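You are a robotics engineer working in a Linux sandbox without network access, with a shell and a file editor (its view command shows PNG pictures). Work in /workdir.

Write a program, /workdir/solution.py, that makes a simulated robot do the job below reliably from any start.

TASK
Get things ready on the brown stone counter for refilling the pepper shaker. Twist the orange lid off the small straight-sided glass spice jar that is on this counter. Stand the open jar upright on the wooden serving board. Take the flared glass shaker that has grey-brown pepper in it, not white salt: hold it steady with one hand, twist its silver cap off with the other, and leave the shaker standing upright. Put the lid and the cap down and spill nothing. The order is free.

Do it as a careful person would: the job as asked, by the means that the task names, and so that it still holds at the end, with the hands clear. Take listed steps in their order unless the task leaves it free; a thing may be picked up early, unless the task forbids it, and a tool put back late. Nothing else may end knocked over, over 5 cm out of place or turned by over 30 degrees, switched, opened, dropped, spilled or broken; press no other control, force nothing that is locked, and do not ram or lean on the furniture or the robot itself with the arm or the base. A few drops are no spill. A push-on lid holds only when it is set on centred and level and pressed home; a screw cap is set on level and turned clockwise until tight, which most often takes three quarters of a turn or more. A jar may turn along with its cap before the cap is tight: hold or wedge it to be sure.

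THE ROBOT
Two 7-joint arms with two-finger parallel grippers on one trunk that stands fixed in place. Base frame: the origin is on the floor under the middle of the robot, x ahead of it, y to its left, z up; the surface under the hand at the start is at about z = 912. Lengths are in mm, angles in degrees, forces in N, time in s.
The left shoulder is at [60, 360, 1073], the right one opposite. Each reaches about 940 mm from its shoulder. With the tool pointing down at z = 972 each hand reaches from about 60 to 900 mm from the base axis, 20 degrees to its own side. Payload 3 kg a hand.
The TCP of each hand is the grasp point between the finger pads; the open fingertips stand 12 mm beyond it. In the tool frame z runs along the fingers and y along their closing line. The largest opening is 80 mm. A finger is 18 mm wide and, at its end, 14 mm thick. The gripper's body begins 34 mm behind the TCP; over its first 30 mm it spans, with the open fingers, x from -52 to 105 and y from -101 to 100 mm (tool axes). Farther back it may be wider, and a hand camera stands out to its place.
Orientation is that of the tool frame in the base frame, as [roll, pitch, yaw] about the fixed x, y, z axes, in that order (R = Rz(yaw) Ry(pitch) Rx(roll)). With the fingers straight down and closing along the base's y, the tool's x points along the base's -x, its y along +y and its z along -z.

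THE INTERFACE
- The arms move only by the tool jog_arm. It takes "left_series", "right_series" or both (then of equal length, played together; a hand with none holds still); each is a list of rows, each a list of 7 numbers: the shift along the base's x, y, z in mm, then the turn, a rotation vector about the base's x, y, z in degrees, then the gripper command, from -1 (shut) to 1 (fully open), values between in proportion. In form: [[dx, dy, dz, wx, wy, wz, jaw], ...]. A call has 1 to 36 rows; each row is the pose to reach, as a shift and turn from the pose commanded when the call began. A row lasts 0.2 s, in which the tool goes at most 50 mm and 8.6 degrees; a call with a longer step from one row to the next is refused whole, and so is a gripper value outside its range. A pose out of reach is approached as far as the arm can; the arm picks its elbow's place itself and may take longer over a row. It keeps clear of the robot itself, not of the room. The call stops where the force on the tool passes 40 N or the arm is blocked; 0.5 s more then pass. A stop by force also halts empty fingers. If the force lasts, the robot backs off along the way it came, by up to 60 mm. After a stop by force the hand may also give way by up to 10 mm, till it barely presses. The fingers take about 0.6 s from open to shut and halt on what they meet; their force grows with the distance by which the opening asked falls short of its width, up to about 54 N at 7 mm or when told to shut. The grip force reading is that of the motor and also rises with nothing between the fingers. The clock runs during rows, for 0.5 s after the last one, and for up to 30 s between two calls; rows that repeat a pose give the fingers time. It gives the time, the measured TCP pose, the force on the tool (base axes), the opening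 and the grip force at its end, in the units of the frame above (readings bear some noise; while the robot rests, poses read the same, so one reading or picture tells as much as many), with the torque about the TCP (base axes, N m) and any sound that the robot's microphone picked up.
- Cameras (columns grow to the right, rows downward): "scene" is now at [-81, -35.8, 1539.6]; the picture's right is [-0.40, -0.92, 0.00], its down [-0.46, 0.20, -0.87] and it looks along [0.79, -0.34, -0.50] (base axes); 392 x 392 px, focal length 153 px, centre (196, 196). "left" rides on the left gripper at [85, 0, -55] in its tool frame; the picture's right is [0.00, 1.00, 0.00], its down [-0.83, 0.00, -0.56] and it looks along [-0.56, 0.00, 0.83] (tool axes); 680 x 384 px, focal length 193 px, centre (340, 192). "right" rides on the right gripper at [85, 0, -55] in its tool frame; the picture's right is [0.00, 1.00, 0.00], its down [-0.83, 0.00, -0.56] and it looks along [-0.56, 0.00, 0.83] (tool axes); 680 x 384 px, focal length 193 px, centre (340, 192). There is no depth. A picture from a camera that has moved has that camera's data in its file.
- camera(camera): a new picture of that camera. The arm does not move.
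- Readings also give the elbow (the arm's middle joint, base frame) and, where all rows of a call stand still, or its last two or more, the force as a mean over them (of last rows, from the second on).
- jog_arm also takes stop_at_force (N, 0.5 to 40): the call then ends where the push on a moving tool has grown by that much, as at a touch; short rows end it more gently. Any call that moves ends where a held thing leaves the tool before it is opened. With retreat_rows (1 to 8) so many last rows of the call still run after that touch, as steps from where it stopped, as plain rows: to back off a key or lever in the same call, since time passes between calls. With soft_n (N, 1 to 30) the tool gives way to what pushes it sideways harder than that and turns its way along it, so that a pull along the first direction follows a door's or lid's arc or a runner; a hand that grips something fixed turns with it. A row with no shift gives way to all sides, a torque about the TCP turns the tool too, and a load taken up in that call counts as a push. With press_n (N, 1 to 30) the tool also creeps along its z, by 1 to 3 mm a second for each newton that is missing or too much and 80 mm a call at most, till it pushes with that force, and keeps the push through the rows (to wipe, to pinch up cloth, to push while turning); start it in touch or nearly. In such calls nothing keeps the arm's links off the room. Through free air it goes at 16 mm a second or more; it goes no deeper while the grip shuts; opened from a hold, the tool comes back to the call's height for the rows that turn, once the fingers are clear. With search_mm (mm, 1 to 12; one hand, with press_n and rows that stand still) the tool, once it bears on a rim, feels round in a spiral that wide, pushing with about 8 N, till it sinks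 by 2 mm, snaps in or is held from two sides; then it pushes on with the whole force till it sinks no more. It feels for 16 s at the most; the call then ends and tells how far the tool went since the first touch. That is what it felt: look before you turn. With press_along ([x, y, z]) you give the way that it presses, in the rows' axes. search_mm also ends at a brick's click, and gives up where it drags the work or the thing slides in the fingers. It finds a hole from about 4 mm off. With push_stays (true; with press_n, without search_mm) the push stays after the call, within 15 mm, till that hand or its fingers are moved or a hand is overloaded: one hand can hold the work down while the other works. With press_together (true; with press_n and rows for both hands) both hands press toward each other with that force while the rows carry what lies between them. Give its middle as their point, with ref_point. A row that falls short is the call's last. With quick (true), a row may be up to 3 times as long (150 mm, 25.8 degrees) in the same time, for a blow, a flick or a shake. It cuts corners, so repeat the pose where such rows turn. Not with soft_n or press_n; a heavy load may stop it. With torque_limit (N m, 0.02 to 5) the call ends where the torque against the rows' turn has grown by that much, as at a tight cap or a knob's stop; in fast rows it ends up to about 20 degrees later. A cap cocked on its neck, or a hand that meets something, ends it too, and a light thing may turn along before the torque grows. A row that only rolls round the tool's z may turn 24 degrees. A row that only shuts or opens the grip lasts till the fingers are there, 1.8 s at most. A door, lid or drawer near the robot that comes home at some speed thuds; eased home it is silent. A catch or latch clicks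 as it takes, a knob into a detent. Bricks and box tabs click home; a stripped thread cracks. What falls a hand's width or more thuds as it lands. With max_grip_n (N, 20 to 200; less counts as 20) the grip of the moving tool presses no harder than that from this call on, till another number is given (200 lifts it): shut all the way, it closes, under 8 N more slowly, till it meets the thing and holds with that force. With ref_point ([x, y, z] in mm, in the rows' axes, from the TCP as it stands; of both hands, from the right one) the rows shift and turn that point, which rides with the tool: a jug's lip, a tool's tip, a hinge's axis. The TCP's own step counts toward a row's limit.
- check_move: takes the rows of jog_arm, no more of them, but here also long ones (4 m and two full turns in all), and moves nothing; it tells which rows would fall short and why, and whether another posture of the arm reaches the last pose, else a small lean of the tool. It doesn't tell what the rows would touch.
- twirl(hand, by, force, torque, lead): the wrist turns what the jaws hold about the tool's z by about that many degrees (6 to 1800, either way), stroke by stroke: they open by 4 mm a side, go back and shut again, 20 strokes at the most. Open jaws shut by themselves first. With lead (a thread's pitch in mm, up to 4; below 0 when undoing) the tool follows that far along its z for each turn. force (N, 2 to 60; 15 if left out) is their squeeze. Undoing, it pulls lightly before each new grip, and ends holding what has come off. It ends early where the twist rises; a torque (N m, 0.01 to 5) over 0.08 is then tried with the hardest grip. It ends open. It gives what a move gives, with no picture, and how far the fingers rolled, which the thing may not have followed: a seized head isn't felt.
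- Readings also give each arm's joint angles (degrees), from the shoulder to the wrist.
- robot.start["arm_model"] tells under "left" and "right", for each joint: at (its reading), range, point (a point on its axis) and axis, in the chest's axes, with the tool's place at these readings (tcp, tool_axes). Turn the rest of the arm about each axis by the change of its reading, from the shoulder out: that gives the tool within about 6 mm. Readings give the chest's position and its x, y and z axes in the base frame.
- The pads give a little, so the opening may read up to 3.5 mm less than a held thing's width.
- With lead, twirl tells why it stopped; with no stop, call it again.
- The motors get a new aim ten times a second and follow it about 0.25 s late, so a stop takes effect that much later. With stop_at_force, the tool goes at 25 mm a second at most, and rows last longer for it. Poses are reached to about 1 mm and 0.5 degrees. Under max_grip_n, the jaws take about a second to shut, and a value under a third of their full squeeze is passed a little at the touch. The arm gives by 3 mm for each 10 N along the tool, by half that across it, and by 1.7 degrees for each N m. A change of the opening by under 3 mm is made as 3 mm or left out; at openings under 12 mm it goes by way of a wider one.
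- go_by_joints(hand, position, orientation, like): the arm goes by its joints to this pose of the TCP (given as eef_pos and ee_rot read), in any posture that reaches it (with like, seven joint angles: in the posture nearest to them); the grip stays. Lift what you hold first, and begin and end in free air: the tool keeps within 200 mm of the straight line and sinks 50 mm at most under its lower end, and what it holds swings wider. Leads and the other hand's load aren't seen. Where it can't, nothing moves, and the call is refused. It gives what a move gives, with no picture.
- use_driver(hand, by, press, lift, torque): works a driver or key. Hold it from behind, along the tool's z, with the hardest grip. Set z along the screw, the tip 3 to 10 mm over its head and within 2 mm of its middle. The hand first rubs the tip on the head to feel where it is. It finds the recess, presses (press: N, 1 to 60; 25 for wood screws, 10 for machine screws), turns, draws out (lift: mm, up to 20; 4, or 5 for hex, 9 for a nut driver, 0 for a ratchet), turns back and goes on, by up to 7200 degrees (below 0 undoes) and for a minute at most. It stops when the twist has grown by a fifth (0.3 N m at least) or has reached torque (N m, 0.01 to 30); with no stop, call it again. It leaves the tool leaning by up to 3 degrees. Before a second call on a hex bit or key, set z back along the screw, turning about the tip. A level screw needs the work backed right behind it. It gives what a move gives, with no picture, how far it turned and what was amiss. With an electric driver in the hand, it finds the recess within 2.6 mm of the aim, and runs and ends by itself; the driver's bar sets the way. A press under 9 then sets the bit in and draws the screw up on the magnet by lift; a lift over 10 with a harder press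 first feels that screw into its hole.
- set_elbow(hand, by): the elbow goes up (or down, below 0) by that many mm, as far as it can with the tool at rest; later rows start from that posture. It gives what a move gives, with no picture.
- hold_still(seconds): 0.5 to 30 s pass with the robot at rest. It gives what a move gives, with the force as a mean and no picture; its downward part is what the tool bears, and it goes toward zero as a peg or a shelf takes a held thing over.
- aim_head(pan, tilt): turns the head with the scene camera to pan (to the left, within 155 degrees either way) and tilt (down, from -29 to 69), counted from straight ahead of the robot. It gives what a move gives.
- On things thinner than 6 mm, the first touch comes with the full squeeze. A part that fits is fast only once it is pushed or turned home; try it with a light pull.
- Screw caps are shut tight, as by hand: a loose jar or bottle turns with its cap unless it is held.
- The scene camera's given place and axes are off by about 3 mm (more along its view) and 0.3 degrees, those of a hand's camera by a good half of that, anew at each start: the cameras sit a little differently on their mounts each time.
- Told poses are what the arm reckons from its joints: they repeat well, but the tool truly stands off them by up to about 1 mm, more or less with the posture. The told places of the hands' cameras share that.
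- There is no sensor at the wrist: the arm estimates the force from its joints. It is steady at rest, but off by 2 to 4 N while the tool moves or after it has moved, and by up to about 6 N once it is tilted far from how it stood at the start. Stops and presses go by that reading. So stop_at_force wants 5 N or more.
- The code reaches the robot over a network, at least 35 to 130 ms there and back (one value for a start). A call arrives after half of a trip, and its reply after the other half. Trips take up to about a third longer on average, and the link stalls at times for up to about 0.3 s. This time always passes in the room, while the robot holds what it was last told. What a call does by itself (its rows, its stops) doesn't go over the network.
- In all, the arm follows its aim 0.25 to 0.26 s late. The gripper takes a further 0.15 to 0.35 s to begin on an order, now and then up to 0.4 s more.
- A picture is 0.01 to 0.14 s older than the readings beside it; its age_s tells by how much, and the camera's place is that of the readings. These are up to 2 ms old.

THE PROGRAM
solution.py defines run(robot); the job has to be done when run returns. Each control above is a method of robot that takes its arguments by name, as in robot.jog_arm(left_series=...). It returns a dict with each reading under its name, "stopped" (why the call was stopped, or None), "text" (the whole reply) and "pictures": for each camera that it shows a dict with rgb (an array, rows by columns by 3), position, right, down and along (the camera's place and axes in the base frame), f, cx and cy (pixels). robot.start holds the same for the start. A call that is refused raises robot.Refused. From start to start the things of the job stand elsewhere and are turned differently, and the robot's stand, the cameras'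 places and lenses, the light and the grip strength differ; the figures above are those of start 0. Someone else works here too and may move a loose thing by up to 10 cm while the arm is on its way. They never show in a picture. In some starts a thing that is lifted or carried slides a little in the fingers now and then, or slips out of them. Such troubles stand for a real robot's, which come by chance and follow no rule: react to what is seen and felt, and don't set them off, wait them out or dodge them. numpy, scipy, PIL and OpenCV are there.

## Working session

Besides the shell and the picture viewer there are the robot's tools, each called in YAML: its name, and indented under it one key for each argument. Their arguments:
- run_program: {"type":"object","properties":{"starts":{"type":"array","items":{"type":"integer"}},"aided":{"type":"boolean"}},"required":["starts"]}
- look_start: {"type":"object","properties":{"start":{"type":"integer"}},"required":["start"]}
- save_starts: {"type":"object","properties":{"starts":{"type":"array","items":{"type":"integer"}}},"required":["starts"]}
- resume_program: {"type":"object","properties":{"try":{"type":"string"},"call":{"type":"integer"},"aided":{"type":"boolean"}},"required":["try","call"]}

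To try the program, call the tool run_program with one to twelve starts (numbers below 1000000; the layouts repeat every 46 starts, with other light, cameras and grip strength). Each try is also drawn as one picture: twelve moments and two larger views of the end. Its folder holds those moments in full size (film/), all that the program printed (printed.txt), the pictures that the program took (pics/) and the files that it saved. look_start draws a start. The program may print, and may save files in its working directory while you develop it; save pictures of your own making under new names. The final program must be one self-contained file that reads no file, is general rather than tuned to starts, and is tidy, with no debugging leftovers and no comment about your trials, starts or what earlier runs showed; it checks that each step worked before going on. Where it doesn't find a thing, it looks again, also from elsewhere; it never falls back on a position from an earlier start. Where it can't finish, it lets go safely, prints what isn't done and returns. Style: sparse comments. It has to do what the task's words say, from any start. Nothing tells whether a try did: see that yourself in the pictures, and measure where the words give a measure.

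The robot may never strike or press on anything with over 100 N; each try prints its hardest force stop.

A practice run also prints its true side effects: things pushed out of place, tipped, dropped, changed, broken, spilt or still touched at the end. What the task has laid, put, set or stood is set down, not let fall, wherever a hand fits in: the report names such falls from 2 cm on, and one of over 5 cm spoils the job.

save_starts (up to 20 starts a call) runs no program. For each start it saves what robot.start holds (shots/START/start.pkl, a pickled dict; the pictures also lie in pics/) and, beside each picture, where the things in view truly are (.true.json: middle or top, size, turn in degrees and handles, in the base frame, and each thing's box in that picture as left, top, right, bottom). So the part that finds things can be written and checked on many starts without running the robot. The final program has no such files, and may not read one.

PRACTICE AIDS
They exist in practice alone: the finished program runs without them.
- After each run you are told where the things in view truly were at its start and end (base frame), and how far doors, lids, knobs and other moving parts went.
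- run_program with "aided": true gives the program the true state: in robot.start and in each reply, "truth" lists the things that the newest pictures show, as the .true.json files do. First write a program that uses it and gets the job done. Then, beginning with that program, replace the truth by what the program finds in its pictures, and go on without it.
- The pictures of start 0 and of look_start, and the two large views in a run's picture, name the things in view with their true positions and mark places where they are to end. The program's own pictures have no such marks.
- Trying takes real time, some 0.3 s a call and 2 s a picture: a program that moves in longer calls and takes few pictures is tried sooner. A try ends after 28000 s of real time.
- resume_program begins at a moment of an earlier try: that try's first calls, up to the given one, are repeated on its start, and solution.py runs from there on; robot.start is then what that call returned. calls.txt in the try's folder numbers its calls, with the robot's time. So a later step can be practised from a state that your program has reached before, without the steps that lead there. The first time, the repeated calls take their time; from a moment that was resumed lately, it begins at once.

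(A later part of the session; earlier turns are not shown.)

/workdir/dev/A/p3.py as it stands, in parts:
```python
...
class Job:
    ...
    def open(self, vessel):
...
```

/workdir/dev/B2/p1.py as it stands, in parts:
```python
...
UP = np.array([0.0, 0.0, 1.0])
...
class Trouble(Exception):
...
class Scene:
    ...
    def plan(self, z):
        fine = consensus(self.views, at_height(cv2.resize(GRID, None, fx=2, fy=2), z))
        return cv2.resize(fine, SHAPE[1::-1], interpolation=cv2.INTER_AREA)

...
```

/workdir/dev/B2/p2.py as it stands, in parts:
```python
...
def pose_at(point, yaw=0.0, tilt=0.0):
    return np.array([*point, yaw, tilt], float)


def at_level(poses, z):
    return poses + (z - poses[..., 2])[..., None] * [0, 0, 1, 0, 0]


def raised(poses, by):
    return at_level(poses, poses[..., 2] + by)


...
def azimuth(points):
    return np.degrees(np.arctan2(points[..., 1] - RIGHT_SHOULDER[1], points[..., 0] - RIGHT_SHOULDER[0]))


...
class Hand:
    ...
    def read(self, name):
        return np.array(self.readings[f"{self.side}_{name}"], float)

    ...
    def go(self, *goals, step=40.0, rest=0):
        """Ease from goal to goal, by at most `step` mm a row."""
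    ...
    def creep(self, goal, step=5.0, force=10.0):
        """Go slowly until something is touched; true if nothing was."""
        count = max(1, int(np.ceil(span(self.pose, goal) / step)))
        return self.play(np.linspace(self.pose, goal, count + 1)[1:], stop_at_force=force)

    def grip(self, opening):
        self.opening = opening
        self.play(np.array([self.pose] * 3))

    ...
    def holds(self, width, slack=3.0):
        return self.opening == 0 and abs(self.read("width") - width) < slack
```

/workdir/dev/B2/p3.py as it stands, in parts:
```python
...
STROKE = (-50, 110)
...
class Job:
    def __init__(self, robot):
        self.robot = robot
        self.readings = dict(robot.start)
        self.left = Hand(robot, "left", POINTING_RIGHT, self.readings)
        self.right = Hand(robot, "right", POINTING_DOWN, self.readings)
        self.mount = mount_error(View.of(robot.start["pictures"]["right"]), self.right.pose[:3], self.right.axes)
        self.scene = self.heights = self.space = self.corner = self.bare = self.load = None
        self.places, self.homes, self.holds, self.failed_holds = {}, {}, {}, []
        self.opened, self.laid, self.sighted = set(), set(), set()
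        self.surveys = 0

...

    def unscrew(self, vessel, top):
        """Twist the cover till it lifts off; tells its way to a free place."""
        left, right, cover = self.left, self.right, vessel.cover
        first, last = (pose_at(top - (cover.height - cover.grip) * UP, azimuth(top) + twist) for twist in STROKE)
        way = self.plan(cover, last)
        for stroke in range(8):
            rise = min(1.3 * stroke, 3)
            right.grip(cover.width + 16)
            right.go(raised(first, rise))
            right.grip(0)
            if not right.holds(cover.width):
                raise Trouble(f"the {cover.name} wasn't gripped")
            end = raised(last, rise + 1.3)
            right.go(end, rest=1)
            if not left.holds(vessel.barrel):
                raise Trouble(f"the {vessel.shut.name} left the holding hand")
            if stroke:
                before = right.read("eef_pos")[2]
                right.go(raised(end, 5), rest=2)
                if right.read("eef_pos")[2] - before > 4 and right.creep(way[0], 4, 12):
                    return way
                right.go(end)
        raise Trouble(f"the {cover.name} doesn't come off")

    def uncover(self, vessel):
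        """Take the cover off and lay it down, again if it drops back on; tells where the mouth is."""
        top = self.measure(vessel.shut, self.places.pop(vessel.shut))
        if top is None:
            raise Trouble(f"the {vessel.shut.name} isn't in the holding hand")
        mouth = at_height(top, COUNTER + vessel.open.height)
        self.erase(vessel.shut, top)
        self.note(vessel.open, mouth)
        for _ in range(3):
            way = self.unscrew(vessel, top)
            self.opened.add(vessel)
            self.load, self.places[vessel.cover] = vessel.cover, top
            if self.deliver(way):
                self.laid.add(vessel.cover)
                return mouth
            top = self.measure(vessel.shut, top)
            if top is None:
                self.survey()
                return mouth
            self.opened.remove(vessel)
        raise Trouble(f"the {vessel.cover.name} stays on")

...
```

```bash
cd /workdir; for s in 47 66; do echo "=== $s"; n=$(grep -n "FAULT lid_top" runs/027_start$s/log.txt | cut -d: -f1); sed -n "$((n-6)),$((n+42))p" runs/027_start$s/log.txt | cut -c1-175; done
```

```text
=== 47
   TRUTH 247 lid [ 363. -279. 1010.    0.]
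247 t 338.4 R [363.6, -279.3, 1015.7] yaw 125 w 37.8 g 48.4 F [0.6, -0.2, 0.2] swing -99 | w 41.2  
   TRUTH 248 lid [ 363. -279. 1015.    0.]
248 t 339.5 R [363.7, -279.3, 1020.8] yaw 125 w 37.8 g 47.8 F [1.1, 0.4, -0.2] swing -100 | w 41.2  
   TRUTH 249 lid [ 363. -279. 1033.    0.]
249 t 341.1 R [363.5, -278.6, 1039.5] yaw 125 w 37.8 g 47.8 F [-0.7, -0.1, -0.4] swing -101 | w 41.2  
== FAULT lid_top
   TRUTH 250 lid [ 364. -279. 1010.    0.]
250 t 342.4 R [363.5, -278.6, 1039.5] yaw 125 w 51.8 g 0.1 F [-0.7, -0.1, -0.3] swing -101 | w 41.2  
251 t 344.0 R [363.5, -278.6, 1039.4] yaw 125 w 0.0 g 36.2 F [-0.6, -0.1, -0.3] swing -101 | w 41.2  
== carry
== set_down
252 t 345.3 R [363.4, -278.9, 1059.5] yaw 125 w 0.0 g 36.2 F [-0.7, 0.2, -1.5] swing -103 | w 41.2  
253 t 347.1 R [363.4, -278.9, 1059.5] yaw 125 w 80.0 g 0.1 F [-0.8, 0.3, -1.5] swing -104 | w 41.2  
254 t 350.6 R [363.6, -278.5, 1046.0] yaw 55 w 80.0 g 0.0 F [-0.3, -0.7, 0.2] swing -35 | w 41.2  
   locate (([ 364.7, -277.5, 1015.8]), 0.703727126121521) spice jar moved 1.8 0.0s
256 t 355.0 R [364.0, -278.8, 1045.6] yaw -35 w 80.0 g 0.0 F [-0.4, -1.1, -0.1] swing 41 | w 41.2  
   locate (([ 366.7, -280.3, 1015.8]), 0.6481113433837891) spice jar moved 3.0 0.0s
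   measure [ 364.1 -278.9 1017.9]  0.1s
== unscrew
   choose_spot [ 475. -420.  927.5  75.   0. ] room 28 0.1s
   way [[364, -279, 1040, 125, 0], [414, -322, 1040, 120, 0], [475, -420, 934, 75, 0]] room 15 0.0s
258 t 357.6 R [364.0, -278.8, 1045.7] yaw -35 w 53.9 g 0.1 F [-0.3, -1.1, -0.2] swing 41 | w 41.2  
259 t 358.6 R [363.9, -278.7, 1015.2] yaw -35 w 53.9 g 0.1 F [-0.3, -0.3, 0.5] swing 40 | w 41.2  
260 t 360.1 R [363.9, -278.8, 1015.1] yaw -35 w 38.1 g 48.3 F [-0.5, -0.6, 0.5] swing 40 | w 41.2  
   TRUTH 261 spice jar [ 365. -281.  963.    3.]
   TRUTH 261 lid [ 367. -283. 1010.    3.]
261 t 367.2 R [363.4, -277.1, 1017.3] yaw 124 w 38.1 g 47.6 F [-3.5, 6.3, 1.0] swing -87 | w 41.2  
   TRUTH 262 spice jar [ 364. -279.  963.    3.]
   TRUTH 262 lid [ 366. -281. 1010.    3.]
262 t 370.1 R [362.5, -275.2, 1017.0] yaw 123 w 53.9 g 0.1 F [-0.3, -0.4, -0.1] swing -85 | w 41.2  
263 t 377.0 R [364.0, -279.4, 1016.4] yaw -35 w 53.9 g 0.0 F [0.2, -0.1, -0.9] swing 45 | w 41.2  
264 t 379.1 R [363.9, -279.6, 1016.4] yaw -35 w 38.1 g 48.1 F [0.0, -0.7, -0.8] swing 45 | w 41.2  
   TRUTH 265 spice jar [ 367. -263.  963.    7.]
   TRUTH 265 lid [ 372. -261. 1011.    7.]
265 t 383.5 R [358.9, -283.0, 1017.9] yaw 60 w 18.0 g 16.5 F [-6.8, -5.8, 2.5] swing -32 | w 39.4 STOP stopped in row 20 (left hand): the force on the tool passed its limit at
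   TROUBLE in unscrew the right hand was held up
   TROUBLE in uncover the right hand was held up
   TROUBLE in attend the right hand was held up
== let_go
   TRUTH 266 spice jar [ 364. -264.  963.    6.]
   TRUTH 266 lid [ 368. -261. 1010.    6.]
266 t 386.3 R [359.4, -281.5, 1017.3] yaw 60 w 34.1 g 1.2 F [-4.2, -3.8, -0.5] swing -30 | w 38.8  ['stops so far: 1, the hardest at 40 N']
   TRUTH 267 spice jar [ 362. -265.  963.    5.]
   TRUTH 267 lid [ 365. -262. 1010.    5.]
267 t 387.8 R [360.1, -281.4, 1059.8] yaw 60 w 34.1 g 0.2 F [-0.3, 0.2, -0.9] swing -32 | w 38.8  ['stops so far: 1, the hardest at 40 N']
268 t 389.6 R [360.2, -281.3, 1059.5] yaw 60 w 80.0 g 0.2 F [-0.7, 0.1, -0.6] swing -32 | w 38.8  ['stops so far: 1, the hardest at 40 N']
   TRUTH 269 spice jar [ 360. -269.  962.    0.]
   TRUTH 269 lid [ 360. -269. 1009.    0.]
=== 66
   TRUTH 177 lid [ 415. -209. 1010.    0.]
177 t 211.5 R [414.4, -208.8, 1015.0] yaw 133 w 38.2 g 51.8 F [-1.8, -1.2, 0.2] swing -75 | w 41.2  
   TRUTH 178 lid [ 415. -210. 1014.    0.]
178 t 212.8 R [414.6, -209.2, 1020.0] yaw 133 w 38.2 g 51.9 F [-0.4, -0.6, 1.1] swing -77 | w 41.2  
   TRUTH 179 lid [ 415. -210. 1034.    0.]
179 t 214.4 R [414.5, -209.6, 1039.2] yaw 133 w 38.2 g 51.8 F [-1.1, -1.1, -0.3] swing -80 | w 41.2  
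== FAULT lid_top
   TRUTH 180 lid [ 414. -209. 1010.    0.]
180 t 216.0 R [414.5, -209.6, 1039.2] yaw 133 w 52.2 g 0.0 F [-1.1, -1.1, -0.1] swing -80 | w 41.2  
181 t 217.8 R [414.5, -209.6, 1039.2] yaw 133 w 0.0 g 40.1 F [-1.1, -1.2, -0.1] swing -80 | w 41.2  
== carry
== set_down
182 t 219.3 R [414.7, -209.7, 1059.3] yaw 133 w 0.0 g 39.9 F [1.5, -2.2, 0.4] swing -82 | w 41.2  
183 t 221.1 R [414.7, -209.6, 1059.3] yaw 133 w 80.0 g 0.2 F [1.4, -2.2, 0.4] swing -82 | w 41.2  
184 t 224.7 R [414.8, -210.1, 1044.9] yaw 63 w 80.0 g 0.1 F [0.5, -1.8, 0.1] swing -43 | w 41.2  
   locate (([ 416. , -207.1, 1014.7]), 0.6872668862342834) spice jar moved 2.7 0.0s
186 t 229.3 R [414.3, -209.1, 1044.2] yaw -27 w 80.0 g 0.0 F [-1.2, -1.0, 1.1] swing 4 | w 41.2  
   locate (([ 416. , -209.9, 1014.7]), 0.6125816702842712) spice jar moved 1.3 0.0s
   measure [ 414.8 -209.1 1016.6]  0.1s
== unscrew
   choose_spot [ 430. -465.  927.5  60.   0. ] room 27 0.1s
   way [[415, -209, 1040, 133, 0], [438, -274, 1040, 135, 0], [414, -358, 934, 60, 0], [414, -442, 934, 60, 0], [430, -465, 934, 60, 0]] room 15 0.0s
188 t 232.2 R [414.3, -209.1, 1044.3] yaw -27 w 54.0 g 0.1 F [-1.1, -1.0, 1.1] swing 4 | w 41.2  
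189 t 233.2 R [414.6, -209.0, 1013.9] yaw -27 w 54.0 g 0.0 F [0.8, -0.3, 0.7] swing 1 | w 41.2  
190 t 234.9 R [414.5, -209.2, 1014.0] yaw -27 w 38.2 g 52.2 F [0.5, -0.1, 0.9] swing 1 | w 41.2  
   TRUTH 191 spice jar [ 413. -208.  962.    1.]
191 t 242.1 R [414.7, -209.5, 1014.7] yaw 131 w 38.2 g 51.6 F [-1.8, -1.8, 2.3] swing -66 | w 41.8  
   TRUTH 192 lid [ 412. -208. 1010.    0.]
192 t 243.7 R [415.2, -208.8, 1014.7] yaw 133 w 54.2 g 0.0 F [1.0, -0.4, 1.1] swing -67 | w 41.8  
193 t 250.8 R [414.7, -209.0, 1015.3] yaw -27 w 54.2 g 0.1 F [0.0, -1.9, 0.1] swing 4 | w 41.8  
194 t 252.4 R [414.6, -209.1, 1015.3] yaw -27 w 38.0 g 52.1 F [0.3, -1.4, 0.7] swing 4 | w 41.8  
   TRUTH 195 spice jar [ 408. -219.  964.   19.]
   TRUTH 195 lid [ 417. -232. 1009.   19.]
195 t 257.5 R [415.0, -203.1, 1019.0] yaw 85 w 0.0 g 36.2 F [0.9, 0.5, 1.2] swing -48 | w 42.8 STOP stopped in row 21 (right hand): the held thing left the tool; the commanded
   TROUBLE in unscrew the right hand was held up
   TROUBLE in uncover the right hand was held up
   TROUBLE in attend the right hand was held up
== let_go
196 t 258.7 R [415.3, -203.3, 1019.1] yaw 85 w 16.0 g 0.1 F [1.2, -1.0, 0.2] swing -46 | w 42.8  
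197 t 260.4 R [414.8, -203.2, 1059.9] yaw 85 w 16.0 g 0.0 F [1.8, 0.1, -0.3] swing -51 | w 42.8  
198 t 262.4 R [414.8, -203.1, 1059.7] yaw 85 w 80.0 g 0.1 F [1.8, 0.0, -0.3] swing -51 | w 42.8  
   TRUTH 199 spice jar [ 493. -215.  934.   90.]
   TRUTH 199 lid [ 488. -326.  921.  180.]
199 t 264.1 L [410.5, -217.9, 945.7] yaw -91 w 79.8 g 0.0 F [1.8, 0.2, 0.0] q [ -62  -44  125  118 -125   43 -184] | w 80.0  
   TRUTH 200 spice jar [ 503. -208.  934.   90.]
200 t 267.5 L [236.6, -197.9, 945.9] yaw -95 w 79.8 g 0.0 F [1.6, 0.5, -0.3] q [ -39  -33  124  134 -115   54 -190] | w 80.0  
   ELBOW 201 q [ -39  -33  124  134 -115   54 -190] -> q [ -42  -31  127  134 -116   56 -191] [-51.0, 174.1, 1318.0] 
== survey
   ELBOW 220 swing -110 -> swing -8 [-47.1, -339.0, 1381.0] 
```

```bash
cd /workdir; s=47; n=$(grep -n "FAULT lid_top" runs/027_start$s/log.txt | cut -d: -f1); sed -n "$((n+43)),$((n+90))p" runs/027_start$s/log.txt | cut -c1-150 | grep -v locate; echo ======; s=51;  n=$(grep -n "FAULT cap_top" runs/027_start$s/log.txt | cut -d: -f1); sed -n "$((n+1)),$((n+32))p" runs/027_start$s/log.txt | cut -c1-130 | grep -v -E "locate|way|choose"
```

```text
269 t 391.1 L [371.9, -274.2, 945.0] yaw 39 w 80.0 g 0.0 F [-1.9, 1.0, -1.9] q [ -62  -47  128  111 -119   42 -186] | w 80.0  ['stops so far: 1, the h
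270 t 394.3 L [240.0, -190.0, 945.2] yaw 158 w 80.0 g 0.1 F [-3.7, 1.9, -2.9] q [ -39  -33  124  135 -114   55 -189] | w 80.0  ['stops so far: 1, the 
   ELBOW 271 q [ -39  -33  124  135 -114   55 -189] -> q [ -41  -31  127  135 -115   57 -190] [-52.8, 175.1, 1316.9] 
== survey
272 t 398.8 R [415.5, -72.5, 1229.3] yaw 0 w 80.0 g 0.1 F [-0.7, -1.8, -0.5] swing 37 | w 80.0  ['stops so far: 1, the hardest at 40 N']
273 t 399.5 R [415.5, -72.6, 1229.4] yaw 0 w 80.0 g 0.1 F [-0.7, -1.8, -0.4] swing 37 | w 80.0  ['stops so far: 1, the hardest at 40 N']
275 t 400.5 R [416.1, -120.3, 1229.9] yaw 0 w 80.0 g 0.0 F [-0.3, -1.0, 0.1] swing 39 | w 80.0  ['stops so far: 1, the hardest at 40 N']
277 t 401.7 R [415.1, -169.0, 1229.7] yaw -0 w 80.0 g 0.0 F [-1.3, -0.5, -0.1] swing 35 | w 80.0  ['stops so far: 1, the hardest at 40 N']
279 t 402.7 R [415.6, -216.9, 1229.7] yaw -0 w 80.0 g 0.1 F [0.1, 0.6, 1.1] swing 26 | w 80.0  ['stops so far: 1, the hardest at 40 N']
281 t 403.7 R [415.4, -264.4, 1229.8] yaw -0 w 80.0 g 0.1 F [0.1, -0.1, -0.1] swing 13 | w 80.0  ['stops so far: 1, the hardest at 40 N']
283 t 404.7 R [415.4, -312.4, 1229.6] yaw -0 w 80.0 g 0.0 F [0.7, -0.3, 0.0] swing -4 | w 80.0  ['stops so far: 1, the hardest at 40 N']
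285 t 405.7 R [415.2, -360.3, 1229.8] yaw -0 w 80.0 g 0.1 F [-0.8, 1.7, 0.1] swing -22 | w 80.0  ['stops so far: 1, the hardest at 40 N']
287 t 406.7 R [416.0, -408.5, 1229.7] yaw -0 w 80.0 g 0.1 F [-0.7, 1.2, -0.7] swing -40 | w 80.0  ['stops so far: 1, the hardest at 40 N']
289 t 407.7 R [415.6, -456.4, 1229.9] yaw -0 w 80.0 g 0.1 F [0.3, -0.3, -0.2] swing -56 | w 80.0  ['stops so far: 1, the hardest at 40 N']
291 t 408.7 R [415.2, -504.2, 1229.8] yaw -0 w 80.0 g 0.0 F [0.5, -0.5, -0.2] swing -66 | w 80.0  ['stops so far: 1, the hardest at 40 N']
293 t 409.7 R [415.7, -552.8, 1229.9] yaw -0 w 80.0 g 0.1 F [-0.3, 0.4, 0.1] swing -78 | w 80.0  ['stops so far: 1, the hardest at 40 N']
295 t 410.7 R [415.5, -600.6, 1229.6] yaw -0 w 80.0 g 0.0 F [0.0, 0.8, 0.1] swing -77 | w 80.0  ['stops so far: 1, the hardest at 40 N']
297 t 411.7 R [415.5, -648.5, 1230.3] yaw -0 w 80.0 g 0.0 F [-0.5, -0.3, 0.5] swing -70 | w 80.0  ['stops so far: 1, the hardest at 40 N']
299 t 412.7 R [415.0, -696.3, 1230.3] yaw -0 w 80.0 g 0.1 F [-0.6, -0.9, 0.2] swing -56 | w 80.0  ['stops so far: 1, the hardest at 40 N']
301 t 414.9 R [402.1, -506.0, 1229.7] yaw -0 w 80.0 g 0.0 F [-0.4, -1.4, -0.4] swing -75 | w 80.0  ['stops so far: 1, the hardest at 40 N']
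302 t 416.2 R [490.1, -506.5, 1229.9] yaw -0 w 80.0 g 0.0 F [-0.7, -1.3, -0.3] swing -40 | w 80.0  ['stops so far: 1, the hardest at 40 N']
304 t 417.2 R [490.0, -458.4, 1229.1] yaw -0 w 80.0 g 0.1 F [0.5, -2.1, -1.3] swing -36 | w 80.0  ['stops so far: 1, the hardest at 40 N']
306 t 418.2 R [490.1, -410.2, 1229.9] yaw -0 w 80.0 g 0.1 F [0.0, -1.1, 0.7] swing -29 | w 80.0  ['stops so far: 1, the hardest at 40 N']
308 t 419.2 R [489.8, -362.2, 1229.5] yaw -0 w 80.0 g 0.2 F [-0.8, -2.0, -0.3] swing -19 | w 80.0  ['stops so far: 1, the hardest at 40 N']
310 t 420.2 R [489.9, -314.5, 1230.1] yaw -0 w 80.0 g 0.1 F [-0.5, -0.7, 0.3] swing -10 | w 80.0  ['stops so far: 1, the hardest at 40 N']
312 t 421.4 R [489.8, -265.7, 1229.4] yaw -0 w 80.0 g 0.1 F [-0.5, -0.8, 0.4] swing -1 | w 80.0  ['stops so far: 1, the hardest at 40 N']
314 t 422.4 R [490.4, -218.0, 1229.7] yaw -0 w 80.0 g 0.1 F [-0.2, -1.0, -0.9] swing 6 | w 80.0  ['stops so far: 1, the hardest at 40 N']
316 t 423.4 R [489.9, -170.3, 1229.2] yaw -0 w 80.0 g 0.0 F [-0.8, -1.9, 0.8] swing 11 | w 80.0  ['stops so far: 1, the hardest at 40 N']
318 t 424.4 R [490.2, -122.6, 1229.7] yaw -0 w 80.0 g 0.1 F [0.0, -1.2, -0.1] swing 13 | w 80.0  ['stops so far: 1, the hardest at 40 N']
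320 t 425.4 R [490.1, -74.4, 1230.3] yaw -0 w 80.0 g 0.1 F [-1.4, -1.1, -0.1] swing 10 | w 80.0  ['stops so far: 1, the hardest at 40 N']
322 t 426.4 R [489.7, -26.7, 1230.1] yaw -0 w 80.0 g 0.0 F [-1.0, -1.3, 0.2] swing 5 | w 80.0  ['stops so far: 1, the hardest at 40 N']
324 t 428.1 R [538.0, -74.0, 1239.5] yaw -0 w 80.0 g 0.0 F [-2.2, -0.3, -0.7] swing 20 | w 80.0  ['stops so far: 1, the hardest at 40 N']
326 t 429.1 R [538.2, -122.7, 1239.4] yaw -0 w 80.0 g 0.0 F [0.1, -0.6, 0.2] swing 19 | w 80.0  ['stops so far: 1, the hardest at 40 N']
328 t 430.2 R [538.1, -170.3, 1239.0] yaw -0 w 80.0 g 0.0 F [-0.7, -0.2, -0.5] swing 10 | w 80.0  ['stops so far: 1, the hardest at 40 N']
330 t 431.2 R [538.0, -218.0, 1240.0] yaw -0 w 80.0 g 0.1 F [-0.7, 0.1, 0.2] swing 2 | w 80.0  ['stops so far: 1, the hardest at 40 N']
332 t 432.2 R [538.3, -266.5, 1239.2] yaw -0 w 80.0 g 0.0 F [-1.3, -0.4, 0.6] swing -10 | w 80.0  ['stops so far: 1, the hardest at 40 N']
334 t 433.2 R [537.9, -313.6, 1239.3] yaw -0 w 80.0 g 0.0 F [-0.8, -0.3, 0.3] swing -21 | w 80.0  ['stops so far: 1, the hardest at 40 N']
336 t 434.2 R [538.0, -361.6, 1239.3] yaw -0 w 80.0 g 0.1 F [-1.2, -0.7, 0.2] swing -34 | w 80.0  ['stops so far: 1, the hardest at 40 N']
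338 t 435.2 R [538.2, -410.4, 1239.8] yaw -0 w 80.0 g 0.2 F [-0.7, 0.0, -0.7] swing -47 | w 80.0  ['stops so far: 1, the hardest at 40 N']
340 t 436.2 R [537.9, -457.8, 1239.7] yaw -0 w 80.0 g 0.0 F [-1.4, -0.8, -0.5] swing -63 | w 80.0  ['stops so far: 1, the hardest at 40 N']
342 t 437.2 R [538.4, -506.3, 1239.9] yaw -0 w 80.0 g 0.1 F [-0.7, -0.3, 0.6] swing -71 | w 80.0  ['stops so far: 1, the hardest at 40 N']
   corner [ 322.5 -535. ] {'open pepper shaker': array([ 447.2, -209.4, 1012. ]), 'cap': array([ 396.6, -465.1,  927. ]), 'open spice jar UNSEEN': arr
   choose_hold (([ 366.3, -250. , 945. ,  58.4,  0. ]), np.float64(8.163387960208986))  0.3s
== attend spice jar
== steady
344 t 449.5 R [363.8, -268.9, 1059.2] yaw 56 w 80.0 g 0.1 F [-0.2, -0.7, 0.6] swing -53 | w 80.0  ['stops so far: 1, the hardest at 40 N']
======
   TRUTH 246 pepper shaker cap [ 464. -209. 1010.    0.]
246 t 350.7 R [464.7, -209.6, 1036.5] yaw 131 w 54.4 g 0.0 F [0.7, 0.7, -0.2] swing -41 | w 56.0  
247 t 352.9 R [464.7, -209.6, 1036.5] yaw 131 w 0.0 g 38.0 F [0.5, 0.8, -0.3] swing -41 | w 56.0  
== carry
== set_down
248 t 354.2 R [464.6, -209.5, 1056.2] yaw 131 w 0.0 g 38.0 F [-0.8, 0.5, -0.4] swing -43 | w 56.0  
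249 t 356.0 R [464.7, -209.4, 1056.3] yaw 131 w 79.9 g 0.3 F [-0.9, 0.8, -0.3] swing -43 | w 56.0  
250 t 359.5 R [464.8, -209.6, 1044.5] yaw 61 w 79.9 g 0.1 F [-1.4, -0.1, 0.5] swing -21 | w 56.0  
252 t 363.9 R [464.7, -209.6, 1044.3] yaw -29 w 79.9 g 0.1 F [0.6, 1.4, 0.9] swing -1 | w 56.0  
   measure [ 464.6 -209.5 1017.4]  0.1s
== unscrew
254 t 366.5 R [464.7, -209.5, 1044.3] yaw -29 w 56.0 g 0.0 F [0.7, 1.2, 0.6] swing -1 | w 56.0  
255 t 367.4 R [464.6, -209.7, 1014.4] yaw -29 w 56.0 g 0.0 F [-0.5, -0.2, 0.4] swing -1 | w 56.0  
256 t 369.0 R [464.6, -209.8, 1014.4] yaw -29 w 40.1 g 54.9 F [-0.8, -0.4, 0.3] swing -1 | w 56.0  
   TRUTH 257 pepper shaker [ 466. -212.  963.    3.]
   TRUTH 257 pepper shaker cap [ 469. -214. 1011.    1.]
257 t 376.2 R [462.4, -206.4, 1016.3] yaw 131 w 40.0 g 55.2 F [-9.6, 10.8, 0.0] swing -34 | w 55.6  
   TRUTH 258 pepper shaker [ 463. -209.  962.    0.]
   TRUTH 258 pepper shaker cap [ 463. -209. 1010.    0.]
258 t 378.9 R [460.1, -203.3, 1015.9] yaw 132 w 56.0 g 0.1 F [-0.3, 0.7, -0.3] swing -34 | w 55.6  
259 t 385.9 R [464.2, -210.0, 1016.1] yaw -29 w 56.0 g 0.0 F [-0.8, -0.4, 0.9] swing 2 | w 55.6  
260 t 387.6 R [464.2, -210.0, 1016.1] yaw -29 w 40.7 g 55.9 F [-0.8, -0.5, 0.6] swing 2 | w 55.6  
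   TRUTH 261 pepper shaker cap [ 465. -210. 1011.    1.]
261 t 394.8 R [463.7, -208.9, 1017.6] yaw 131 w 40.7 g 55.3 F [-3.4, 2.8, 0.2] swing -32 | w 55.6  
   TRUTH 262 pepper shaker cap [ 465. -210. 1016.    1.]
262 t 395.9 R [464.4, -209.3, 1022.4] yaw 131 w 40.7 g 54.9 F [-1.5, 0.8, 0.1] swing -32 | w 55.6  
   TRUTH 263 pepper shaker cap [ 466. -211. 1030.    1.]
263 t 397.3 R [464.5, -209.6, 1036.3] yaw 131 w 40.7 g 54.8 F [0.6, 0.7, -0.3] swing -33 | w 55.6  
```

```bash
cd /workdir/dev; python - <<'E'
s=open('p3.py').read()
a=s.index("    def unscrew(self, vessel, top):"); b=s.index("    def uncover(self, vessel):")
s=s[:a]+'''    def grip_cover(self, cover, pose):
        right = self.right
        right.grip(cover.width + 16)
        right.go(pose)
        right.grip(0)
        if not right.holds(cover.width):
            raise Trouble(f"the {cover.name} wasn't gripped")

    def lift_cover(self, goal):
        """Try the gripped cover with a light pull; true if it follows and comes clear."""
        right = self.right
        pose, before = right.pose, right.read("eef_pos")[2]
        right.go(raised(pose, 5), rest=2)
        if right.read("eef_pos")[2] - before > 4 and right.creep(goal, 4, 12):
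            return True
        right.go(pose)
        return False

    def unscrew(self, vessel, top):
        """Twist the cover till it lifts off, unless it lies loose already; tells its way to a free place."""
        cover = vessel.cover
        first, last = (pose_at(top - (cover.height - cover.grip) * UP, azimuth(top) + twist) for twist in STROKE)
        way = self.plan(cover, last)
        if vessel in self.twisted:
            self.right.go(at_level(last, self.right.pose[2]))
            self.grip_cover(cover, last)
            if self.lift_cover(way[0]):
                return way
        self.twisted.add(vessel)
        for stroke in range(8):
            rise = min(1.3 * stroke, 3)
            self.grip_cover(cover, raised(first, rise))
            self.right.go(raised(last, rise + 1.3), rest=1)
            if not self.left.holds(vessel.barrel):
                raise Trouble(f"the {vessel.shut.name} left the holding hand")
            if stroke and self.lift_cover(way[0]):
                return way
        raise Trouble(f"the {cover.name} doesn't come off")

'''+s[b:]
s=s.replace("self.opened, self.laid, self.sighted = set(), set(), set()","self.twisted, self.opened, self.laid, self.sighted = set(), set(), set(), set()")
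open('p3.py','w').write(s)
E
cat p1.py p2.py p3.py p4.py p5.py > ../solution.py; cd ..; python -c "import solution"; rm -f log.txt; awk 'length>120' dev/p1.py dev/p2.py dev/p3.py
```

```text
(no output)
```

run_program:
  starts: [47,66,59,65]
  aided: true

```text
start 47: the program ran to its end; ended at 500 s after 369 calls; force stops 0; side effects: none; picture: runs/028_start47/film.png
truly, at the start (base frame, mm): spice jar middle [484.0, -335.0, 962.0], turned 28.0 degrees; wooden serving board middle [691.0, -232.0, 922.0], turned -89.0 degrees; pepper shaker middle [436.0, -209.0, 961.0], turned -150.0 degrees; stone counter spray trigger middle [481.0, -628.0, 1123.0], turned to -0.0 degrees (shut 0.0, open 24.0); stone counter spray bottle middle [440.0, -633.0, 1034.0], turned -172.0 degrees; pepper shaker cap middle [436.0, -209.0, 1007.0], turned -150.0 degrees; kettle whistle cap middle [700.0, 27.0, 1045.0], turned to -0.0 degrees (shut 0.0, open 70.0); blue sponge middle [279.0, -747.0, 991.0]; lid middle [484.0, -335.0, 1006.0], turned 28.0 degrees; kettle lid middle [700.0, 150.0, 1062.0], turned -90.0 degrees; tealight middle [659.0, -188.0, 943.0], turned -20.0 degrees; glass tealight holder middle [659.0, -188.0, 945.0], turned -90.0 degrees; salt shaker cap middle [669.0, -314.0, 1027.0], turned -90.0 degrees; blue sponge middle [259.0, -758.0, 961.0]; cream silicone spatula middle [812.0, -207.0, 1075.0], turned -147.0 degrees; black serving spoon middle [805.0, -258.0, 1098.0], turned -169.0 degrees
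truly, at the end (base frame, mm): spice jar middle [644.0, -120.0, 982.0], turned 59.0 degrees; wooden serving board middle [691.0, -232.0, 922.0], turned -89.0 degrees; pepper shaker middle [445.0, -210.0, 961.0], turned -155.0 degrees; stone counter spray trigger middle [481.0, -628.0, 1123.0], turned to -0.0 degrees (shut 0.0, open 24.0); stone counter spray bottle middle [440.0, -633.0, 1034.0], turned -172.0 degrees; salt shaker cap middle [669.0, -314.0, 1027.0], turned -90.0 degrees; pepper shaker cap middle [450.0, -429.0, 919.0], turned 135.0 degrees; lid middle [385.0, -480.0, 921.0], turned -51.0 degrees; salt shaker middle [669.0, -314.0, 981.0], turned -90.0 degrees; black serving spoon middle [805.0, -258.0, 1098.0], turned -169.0 degrees; black nylon turner middle [838.0, -292.0, 1079.0], turned -155.0 degrees; top counter drawer middle [592.0, -289.0, 747.0], slid to 0.0 (shut 0.0, open 420.0); tealight middle [659.0, -188.0, 943.0], turned -20.0 degrees; glass tealight holder middle [659.0, -188.0, 945.0], turned -90.0 degrees; pepper mill top middle [876.0, -660.0, 1040.0], turned to 0.0 degrees (shut 0.0, open 360.0); grey turner middle [871.0, -299.0, 1086.0], turned -155.0 degrees
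truly, parts that move: stone counter spray trigger turns from 0 (shut) to 24 (open) degrees: -0 at the start, -0 to -0 on the way, -0 at the end; kettle whistle cap turns from 0 (shut) to 70 (open) degrees: -0 at the start, -0 to -0 on the way, -0 at the end; top counter drawer slides from 0 (shut) to 420 (open) mm: 0 at the start, 0 to 0 on the way, 0 at the end; pepper mill top turns from 0 (shut) to 360 (open) degrees: 0 at the start, 0 to 0 on the way, 0 at the end; right page weight turns from 0 (shut) to 250 (open) degrees: -0 at the start, -0 to -0 on the way, -0 at the end; cookbook back half turns from 172 (shut) to 0 (open) degrees: -0 at the start, -0 to -0 on the way, -0 at the end
faults {'lid_top'}
Done: both are open, and the jar stands on the board.

start 66: the program ran to its end; ended at 732 s after 569 calls; force stops 0; side effects: spice jar tipped; picture: runs/028_start66/film.png
truly, at the start (base frame, mm): spice jar middle [572.0, -117.0, 962.0], turned -73.0 degrees; wooden serving board middle [741.0, -192.0, 922.0], turned -89.0 degrees; pepper shaker middle [550.0, -423.0, 961.0], turned -123.0 degrees; stone counter spray trigger middle [531.0, -578.0, 1123.0], turned to -0.0 degrees (shut 0.0, open 24.0); pepper shaker cap middle [550.0, -423.0, 1007.0], turned -123.0 degrees; lid middle [572.0, -117.0, 1006.0], turned -73.0 degrees; stone counter spray bottle middle [490.0, -583.0, 1034.0], turned -172.0 degrees; kettle whistle cap middle [750.0, 77.0, 1045.0], turned to -0.0 degrees (shut 0.0, open 70.0); salt shaker cap middle [719.0, -274.0, 1027.0], turned -90.0 degrees; kettle lid middle [750.0, 200.0, 1062.0], turned -90.0 degrees; salt shaker middle [719.0, -274.0, 981.0], turned -90.0 degrees; stovetop kettle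 middle [750.0, 182.0, 1050.0], turned -90.0 degrees; blue sponge middle [329.0, -697.0, 991.0]; tealight middle [709.0, -148.0, 943.0], turned -20.0 degrees; glass tealight holder middle [709.0, -148.0, 945.0], turned -90.0 degrees; black serving spoon middle [855.0, -218.0, 1098.0], turned -169.0 degrees
truly, at the end (base frame, mm): spice jar middle [460.0, -259.0, 934.0], turned -132.0 degrees; wooden serving board middle [741.0, -192.0, 922.0], turned -89.0 degrees; pepper shaker middle [550.0, -425.0, 961.0], turned -128.0 degrees; stone counter spray trigger middle [531.0, -578.0, 1123.0], turned to -0.0 degrees (shut 0.0, open 24.0); lid middle [495.0, -290.0, 934.0], turned 48.0 degrees; stone counter spray bottle middle [490.0, -583.0, 1034.0], turned -172.0 degrees; salt shaker cap middle [719.0, -274.0, 1027.0], turned -90.0 degrees; pepper shaker cap middle [640.0, -414.0, 919.0], turned 174.0 degrees; salt shaker middle [719.0, -274.0, 981.0], turned -90.0 degrees; black serving spoon middle [855.0, -218.0, 1098.0], turned -169.0 degrees; black nylon turner middle [888.0, -252.0, 1079.0], turned -155.0 degrees; grey turner middle [921.0, -259.0, 1086.0], turned -155.0 degrees; pepper mill top middle [926.0, -610.0, 1040.0], turned to 0.0 degrees (shut 0.0, open 360.0); cream silicone spatula middle [862.0, -167.0, 1075.0], turned -147.0 degrees; blue sponge middle [329.0, -697.0, 991.0]; wooden turner middle [944.0, -254.0, 1081.0], turned -155.0 degrees
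truly, parts that move: stone counter spray trigger turns from 0 (shut) to 24 (open) degrees: -0 at the start, -0 to -0 on the way, -0 at the end; kettle whistle cap turns from 0 (shut) to 70 (open) degrees: -0 at the start, -0 to -0 on the way, -0 at the end; pepper mill top turns from 0 (shut) to 360 (open) degrees: 0 at the start, 0 to 0 on the way, 0 at the end; cookbook back half turns from 172 (shut) to 0 (open) degrees: -0 at the start, -0 to -0 on the way, -0 at the end; top counter drawer slides from 0 (shut) to 420 (open) mm: 0 at the start, 0 to 0 on the way, 0 at the end
faults {'board', 'cap_top', 'lid_top'}
Setback: injected
Setback: the right hand was held up
Setback: the spice jar isn't to be found
Setback: the spice jar isn't to be found
Not done: the spice jar isn't open

start 59: the program ran to its end; ended at 566 s after 531 calls; force stops 0; side effects: pepper/cap tipped; pepper/cap on the floor; pepper broken; spilled 31 ml or g; something was spilt; picture: runs/028_start59/film.png
truly, at the start (base frame, mm): spice jar middle [560.0, -252.0, 962.0], turned 29.0 degrees; wooden serving board middle [691.0, -171.0, 922.0], turned -88.0 degrees; pepper shaker middle [422.0, -146.0, 961.0], turned -134.0 degrees; stone counter spray trigger middle [481.0, -578.0, 1123.0], turned to -0.0 degrees (shut 0.0, open 24.0); stone counter spray bottle middle [440.0, -583.0, 1034.0], turned -172.0 degrees; kettle whistle cap middle [700.0, 77.0, 1045.0], turned to -0.0 degrees (shut 0.0, open 70.0); lid middle [560.0, -252.0, 1006.0], turned 29.0 degrees; pepper shaker cap middle [422.0, -146.0, 1007.0], turned -134.0 degrees; kettle lid middle [700.0, 200.0, 1062.0], turned -90.0 degrees; blue sponge middle [279.0, -697.0, 991.0]; stovetop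 kettle middle [700.0, 182.0, 1050.0], turned -90.0 degrees; salt shaker cap middle [669.0, -253.0, 1027.0], turned -90.0 degrees; blue sponge middle [259.0, -708.0, 961.0]; clear plastic tub middle [255.0, -700.0, 962.0], turned -88.0 degrees; blue sponge middle [275.0, -694.0, 931.0]; cream silicone spatula middle [812.0, -146.0, 1075.0], turned -147.0 degrees
truly, at the end (base frame, mm): spice jar middle [640.0, -61.0, 982.0], turned 19.0 degrees; wooden serving board middle [691.0, -171.0, 922.0], turned -89.0 degrees; pepper shaker middle [8016.0, -2267.0, -59956.0], turned -150.0 degrees; stone counter spray trigger middle [481.0, -578.0, 1123.0], turned to -0.0 degrees (shut 0.0, open 24.0); lid middle [445.0, -345.0, 921.0], turned -7.0 degrees; stone counter spray bottle middle [440.0, -583.0, 1034.0], turned -172.0 degrees; salt shaker cap middle [669.0, -253.0, 1027.0], turned -90.0 degrees; salt shaker middle [669.0, -253.0, 981.0], turned -90.0 degrees; black serving spoon middle [805.0, -197.0, 1098.0], turned -169.0 degrees; top counter drawer middle [592.0, -238.0, 747.0], slid to 0.0 (shut 0.0, open 420.0); black nylon turner middle [838.0, -231.0, 1079.0], turned -155.0 degrees; pepper mill top middle [876.0, -610.0, 1040.0], turned to 0.0 degrees (shut 0.0, open 360.0); tealight middle [659.0, -127.0, 943.0], turned -20.0 degrees; glass tealight holder middle [659.0, -127.0, 945.0], turned -90.0 degrees; blue sponge middle [279.0, -697.0, 991.0]; grey turner middle [871.0, -238.0, 1086.0], turned -155.0 degrees
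truly, parts that move: stone counter spray trigger turns from 0 (shut) to 24 (open) degrees: -0 at the start, -0 to -0 on the way, -0 at the end; kettle whistle cap turns from 0 (shut) to 70 (open) degrees: -0 at the start, -0 to -0 on the way, -0 at the end; top counter drawer slides from 0 (shut) to 420 (open) mm: 0 at the start, 0 to 0 on the way, 0 at the end; cookbook back half turns from 172 (shut) to 0 (open) degrees: -0 at the start, -0 to -0 on the way, -0 at the end; pepper mill top turns from 0 (shut) to 360 (open) degrees: 0 at the start, 0 to 0 on the way, 0 at the end; right page weight turns from 0 (shut) to 250 (open) degrees: -0 at the start, -0 to -0 on the way, -0 at the end
faults {'mid_cap', 'moved_jar'}
Setback: injected
Setback: the pepper shaker isn't to be found
Setback: the pepper shaker isn't to be found
Not done: the pepper shaker isn't open

start 65: the program ran to its end; ended at 789 s after 657 calls; force stops 0; side effects: none; picture: runs/028_start65/film.png
truly, at the start (base frame, mm): spice jar middle [459.0, -84.0, 962.0], turned -115.0 degrees; wooden serving board middle [702.0, -220.0, 922.0], turned -88.0 degrees; pepper shaker middle [416.0, -473.0, 961.0], turned -10.0 degrees; pepper shaker cap middle [416.0, -473.0, 1007.0], turned -10.0 degrees; lid middle [459.0, -84.0, 1006.0], turned -115.0 degrees; stone counter spray trigger middle [531.0, -578.0, 1123.0], turned to -0.0 degrees (shut 0.0, open 24.0); stone counter spray bottle middle [490.0, -583.0, 1034.0], turned -172.0 degrees; kettle whistle cap middle [750.0, 77.0, 1045.0], turned to -0.0 degrees (shut 0.0, open 70.0); salt shaker cap middle [680.0, -302.0, 1027.0], turned -90.0 degrees; kettle lid middle [750.0, 200.0, 1062.0], turned -90.0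 degrees; cream silicone spatula middle [823.0, -195.0, 1075.0], turned -147.0 degrees; steel whisk middle [860.0, -167.0, 1069.0], turned -155.0 degrees; blue sponge middle [329.0, -697.0, 991.0]; tealight middle [670.0, -176.0, 943.0], turned -20.0 degrees; glass tealight holder middle [670.0, -176.0, 945.0], turned -90.0 degrees; black serving spoon middle [816.0, -246.0, 1098.0], turned -169.0 degrees
truly, at the end (base frame, mm): spice jar middle [650.0, -113.0, 982.0], turned -105.0 degrees; wooden serving board middle [702.0, -220.0, 922.0], turned -89.0 degrees; pepper shaker middle [502.0, -305.0, 961.0], turned -14.0 degrees; stone counter spray trigger middle [531.0, -578.0, 1123.0], turned to -0.0 degrees (shut 0.0, open 24.0); stone counter spray bottle middle [490.0, -583.0, 1034.0], turned -172.0 degrees; salt shaker cap middle [680.0, -302.0, 1027.0], turned -90.0 degrees; pepper shaker cap middle [587.0, -477.0, 919.0], turned -58.0 degrees; lid middle [567.0, -390.0, 921.0], turned 137.0 degrees; salt shaker middle [680.0, -302.0, 981.0], turned -90.0 degrees; black serving spoon middle [816.0, -246.0, 1098.0], turned -169.0 degrees; black nylon turner middle [849.0, -280.0, 1079.0], turned -155.0 degrees; blue sponge middle [329.0, -697.0, 991.0]; grey turner middle [882.0, -287.0, 1086.0], turned -155.0 degrees; cream silicone spatula middle [823.0, -195.0, 1075.0], turned -147.0 degrees; wooden turner middle [905.0, -282.0, 1081.0], turned -155.0 degrees; tealight middle [670.0, -176.0, 943.0], turned -20.0 degrees
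truly, parts that move: stone counter spray trigger turns from 0 (shut) to 24 (open) degrees: -0 at the start, -0 to -0 on the way, -0 at the end; kettle whistle cap turns from 0 (shut) to 70 (open) degrees: -0 at the start, -0 to -0 on the way, -0 at the end; top counter drawer slides from 0 (shut) to 420 (open) mm: 0 at the start, 0 to 0 on the way, 0 at the end; pepper mill top turns from 0 (shut) to 360 (open) degrees: 0 at the start, 0 to 0 on the way, 0 at the end; cookbook back half turns from 172 (shut) to 0 (open) degrees: -0 at the start, -0 to -0 on the way, -0 at the end
faults {'moved_shaker', 'mid_lid'}
Setback: injected
Done: both are open, and the jar stands on the board.
```

```bash
cd /workdir; s=66; n=$(grep -n "FAULT lid_top" runs/028_start$s/log.txt | cut -d: -f1); sed -n "$((n+1)),$((n+46))p" runs/028_start$s/log.txt | cut -c1-150 | grep -v -E "way|choose"; echo ======; s=59;  n=$(grep -n "FAULT mid_cap" runs/028_start$s/log.txt | cut -d: -f1); sed -n "$((n+1)),$((n+44))p" runs/028_start$s/log.txt | cut -c1-150 | grep -v -E "locate|way|choose"
```

```text
   TRUTH 180 lid [ 422. -212. 1015.   23.]
180 t 217.1 R [419.5, -210.4, 1039.8] yaw 133 w 52.2 g 0.1 F [0.4, -1.1, 0.2] swing -77 | w 41.2  
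   TRUTH 181 lid [ 423. -208. 1013.   28.]
181 t 218.9 R [419.0, -210.4, 1042.0] yaw 133 w 0.0 g 36.2 F [-2.5, -2.2, 7.9] swing -78 | w 41.2  
== carry
== set_down
   TRUTH 182 lid [ 422. -208. 1015.   25.]
182 t 220.3 R [419.1, -210.8, 1060.0] yaw 133 w 0.0 g 36.0 F [-0.3, -1.7, -1.7] swing -84 | w 41.2  
183 t 222.3 R [419.1, -210.8, 1060.0] yaw 133 w 79.8 g 0.1 F [-0.2, -1.7, -1.7] swing -83 | w 41.2  
184 t 226.1 R [419.2, -210.3, 1045.2] yaw 63 w 79.8 g 0.1 F [0.9, -1.2, 2.7] swing -41 | w 41.2  
   locate (([ 426.5, -202.6, 1014.5]), 0.362472265958786) spice jar moved 11.0 0.0s
186 t 230.7 R [419.1, -210.1, 1045.3] yaw -27 w 79.8 g 0.1 F [0.4, -0.3, 0.5] swing -0 | w 41.2  
   locate (([ 427.3, -210.6, 1014.5]), 0.4129880368709564) spice jar moved 8.4 0.0s
   measure [ 423. -208.1 1019.7]  0.1s
== unscrew
188 t 239.6 R [423.2, -207.9, 1044.9] yaw 133 w 79.8 g 0.0 F [0.1, -0.5, -0.2] swing -75 | w 41.2  
189 t 241.3 R [423.2, -208.0, 1044.9] yaw 133 w 53.8 g 0.0 F [0.0, -0.6, -0.2] swing -75 | w 41.2  
190 t 242.3 R [423.2, -207.8, 1017.3] yaw 133 w 53.8 g 0.0 F [1.8, -0.8, 1.7] swing -70 | w 41.2  
191 t 244.4 R [422.7, -208.7, 1017.7] yaw 133 w 40.8 g 52.0 F [-0.4, -2.2, 1.2] swing -71 | w 41.2  
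   TRUTH 192 spice jar [ 418. -210.  964.    1.]
   TRUTH 192 lid [ 422. -208. 1017.   26.]
192 t 245.7 R [422.7, -208.5, 1019.9] yaw 133 w 40.8 g 51.7 F [-0.6, -2.8, -5.1] swing -71 | w 41.2  
   TRUTH 193 spice jar [ 419. -210.  962.    1.]
   TRUTH 193 lid [ 422. -207. 1015.   26.]
193 t 246.5 R [423.1, -208.0, 1018.3] yaw 133 w 40.8 g 51.3 F [-1.7, -4.6, 2.1] swing -71 | w 41.2  
194 t 248.8 R [422.7, -208.5, 1018.2] yaw 133 w 53.8 g 0.0 F [0.3, -0.8, 0.0] swing -70 | w 41.2  
195 t 255.8 R [423.4, -207.9, 1018.0] yaw -27 w 53.8 g 0.1 F [1.0, -0.3, 1.1] swing -4 | w 41.2  
196 t 258.4 R [423.2, -208.4, 1018.2] yaw -27 w 40.8 g 51.6 F [-0.1, -0.8, 1.2] swing -5 | w 41.2  
   TRUTH 197 spice jar [ 424. -209.  963.    2.]
   TRUTH 197 lid [ 421. -209. 1015.   25.]
197 t 265.6 R [420.7, -208.0, 1018.4] yaw 133 w 40.8 g 51.6 F [-8.4, -5.6, 3.4] swing -67 | w 41.2  
   TRUTH 198 spice jar [ 419. -211.  962.    1.]
   TRUTH 198 lid [ 415. -211. 1015.   24.]
198 t 267.5 R [420.6, -207.9, 1018.9] yaw 133 w 54.0 g 0.7 F [-1.2, -3.5, 3.2] swing -67 | w 41.2  
   TRUTH 199 lid [ 419. -211. 1010.    1.]
199 t 274.5 R [423.8, -207.8, 1018.8] yaw -27 w 53.8 g 0.0 F [1.1, -0.9, 1.1] swing -2 | w 41.2  
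   TRUTH 200 spice jar [ 419. -209.  962.    1.]
   TRUTH 200 lid [ 421. -208. 1010.    1.]
200 t 276.1 R [422.7, -209.3, 1018.9] yaw -27 w 38.0 g 52.4 F [1.0, -6.2, 0.5] swing -2 | w 41.2  
   TRUTH 201 spice jar [ 426. -220.  964.   19.]
   TRUTH 201 lid [ 439. -228. 1009.   19.]
201 t 282.3 R [421.7, -203.8, 1021.3] yaw 116 w 0.0 g 39.9 F [1.3, -0.1, 2.2] swing -58 | w 41.2 STOP stopped in row 26 (right hand): the held thing l
   TROUBLE in unscrew the right hand was held up
   TROUBLE in uncover the right hand was held up
======
== unscrew
100 t 117.0 R [369.1, -209.6, 1044.0] yaw -24 w 56.6 g 0.1 F [1.2, 1.6, -2.0] swing 43 | w 55.0  
101 t 118.0 R [367.9, -209.6, 1013.2] yaw -24 w 56.6 g 0.1 F [-0.5, 2.8, 0.6] swing 41 | w 55.0  
102 t 120.0 R [367.8, -209.8, 1013.2] yaw -24 w 40.6 g 48.3 F [-0.6, 2.5, 0.3] swing 41 | w 55.0  
103 t 127.2 R [368.1, -210.0, 1015.0] yaw 136 w 40.6 g 48.1 F [-0.1, 0.8, 3.4] swing -65 | w 55.0  
104 t 128.7 R [368.1, -210.1, 1014.0] yaw 136 w 56.6 g 0.1 F [0.0, 1.6, 1.5] swing -64 | w 55.0  
105 t 135.7 R [368.4, -209.3, 1014.4] yaw -24 w 56.6 g 0.1 F [1.1, 1.7, 0.0] swing 39 | w 55.0  
106 t 137.2 R [368.3, -209.7, 1014.4] yaw -24 w 40.2 g 48.3 F [0.3, 0.8, 0.5] swing 39 | w 55.0  
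   TRUTH 107 pepper shaker cap [ 368. -210. 1010.    0.]
107 t 144.4 R [367.9, -209.8, 1015.5] yaw 136 w 40.2 g 48.0 F [0.2, 0.8, -1.7] swing -61 | w 55.0  
   TRUTH 108 pepper shaker cap [ 368. -210. 1015.    0.]
108 t 145.5 R [368.1, -209.6, 1020.6] yaw 136 w 40.2 g 48.4 F [0.8, 0.1, -3.4] swing -67 | w 55.0  
   TRUTH 109 pepper shaker cap [ 368. -210. 1031.    0.]
109 t 146.8 R [367.7, -210.0, 1036.6] yaw 136 w 40.2 g 47.7 F [-0.3, 0.3, -1.2] swing -69 | w 55.0  
   TRUTH 110 pepper shaker cap [ 368. -210. 1011.    0.]
110 t 148.6 R [368.5, -209.9, 1017.4] yaw 136 w 40.2 g 48.4 F [-0.5, 1.2, 0.7] swing -66 | w 55.0  
   TROUBLE in uncover injected
   TROUBLE in attend injected
== let_go
111 t 150.1 R [368.5, -209.9, 1017.4] yaw 136 w 56.2 g 0.1 F [-0.5, 1.2, 0.7] swing -66 | w 55.0  
112 t 151.7 R [367.8, -209.7, 1060.0] yaw 136 w 56.2 g 0.1 F [-0.8, 0.6, -2.0] swing -70 | w 55.0  
113 t 153.2 R [367.8, -209.6, 1059.8] yaw 136 w 80.0 g 0.1 F [-0.9, 0.5, -1.9] swing -70 | w 55.0  
   TRUTH 114 pepper shaker [ 371. -198.  961.    0.]
   TRUTH 114 pepper shaker cap [ 371. -198. 1010.    0.]
114 t 154.8 L [368.0, -210.5, 944.9] yaw 80 w 80.0 g 0.1 F [-2.6, 3.2, 4.0] q [ -57  -41  126  123 -120   48 -186] | w 80.0  
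   TRUTH 115 pepper shaker [  8016.  -2267. -59956.     27.]
115 t 157.5 L [240.4, -190.1, 945.5] yaw 40 w 80.0 g 0.0 F [-0.5, 2.8, 5.0] q [ -41  -32  126  135 -115   56 -190] | w 80.0  ['heard: crash, thud, thu
   ELBOW 116 q [ -41  -32  126  135 -115   56 -190] -> q [ -41  -32  126  135 -115   56 -190] [-54.0, 173.9, 1316.1] 
== survey
   ELBOW 139 swing -111 -> swing -37 [-41.9, -348.9, 1383.1] 
   corner [ 322.5 -485. ] {'spice jar': array([ 562.4, -252.6, 1015. ]), 'open pepper shaker UNSEEN': array([ 367.9, -209.7, 1012. ])}
== attend spice jar
== shift spice jar
== FAULT moved_jar
== pick spice jar
186 t 214.9 R [592.4, -227.3, 1059.8] yaw 30 w 80.0 g 0.1 F [1.2, 1.5, -1.0] swing -1 | w 80.0  
187 t 216.0 R [592.4, -227.6, 1059.9] yaw 30 w 80.0 g 0.1 F [1.3, 1.5, -1.0] swing -1 | w 80.0  
== search spice jar
```

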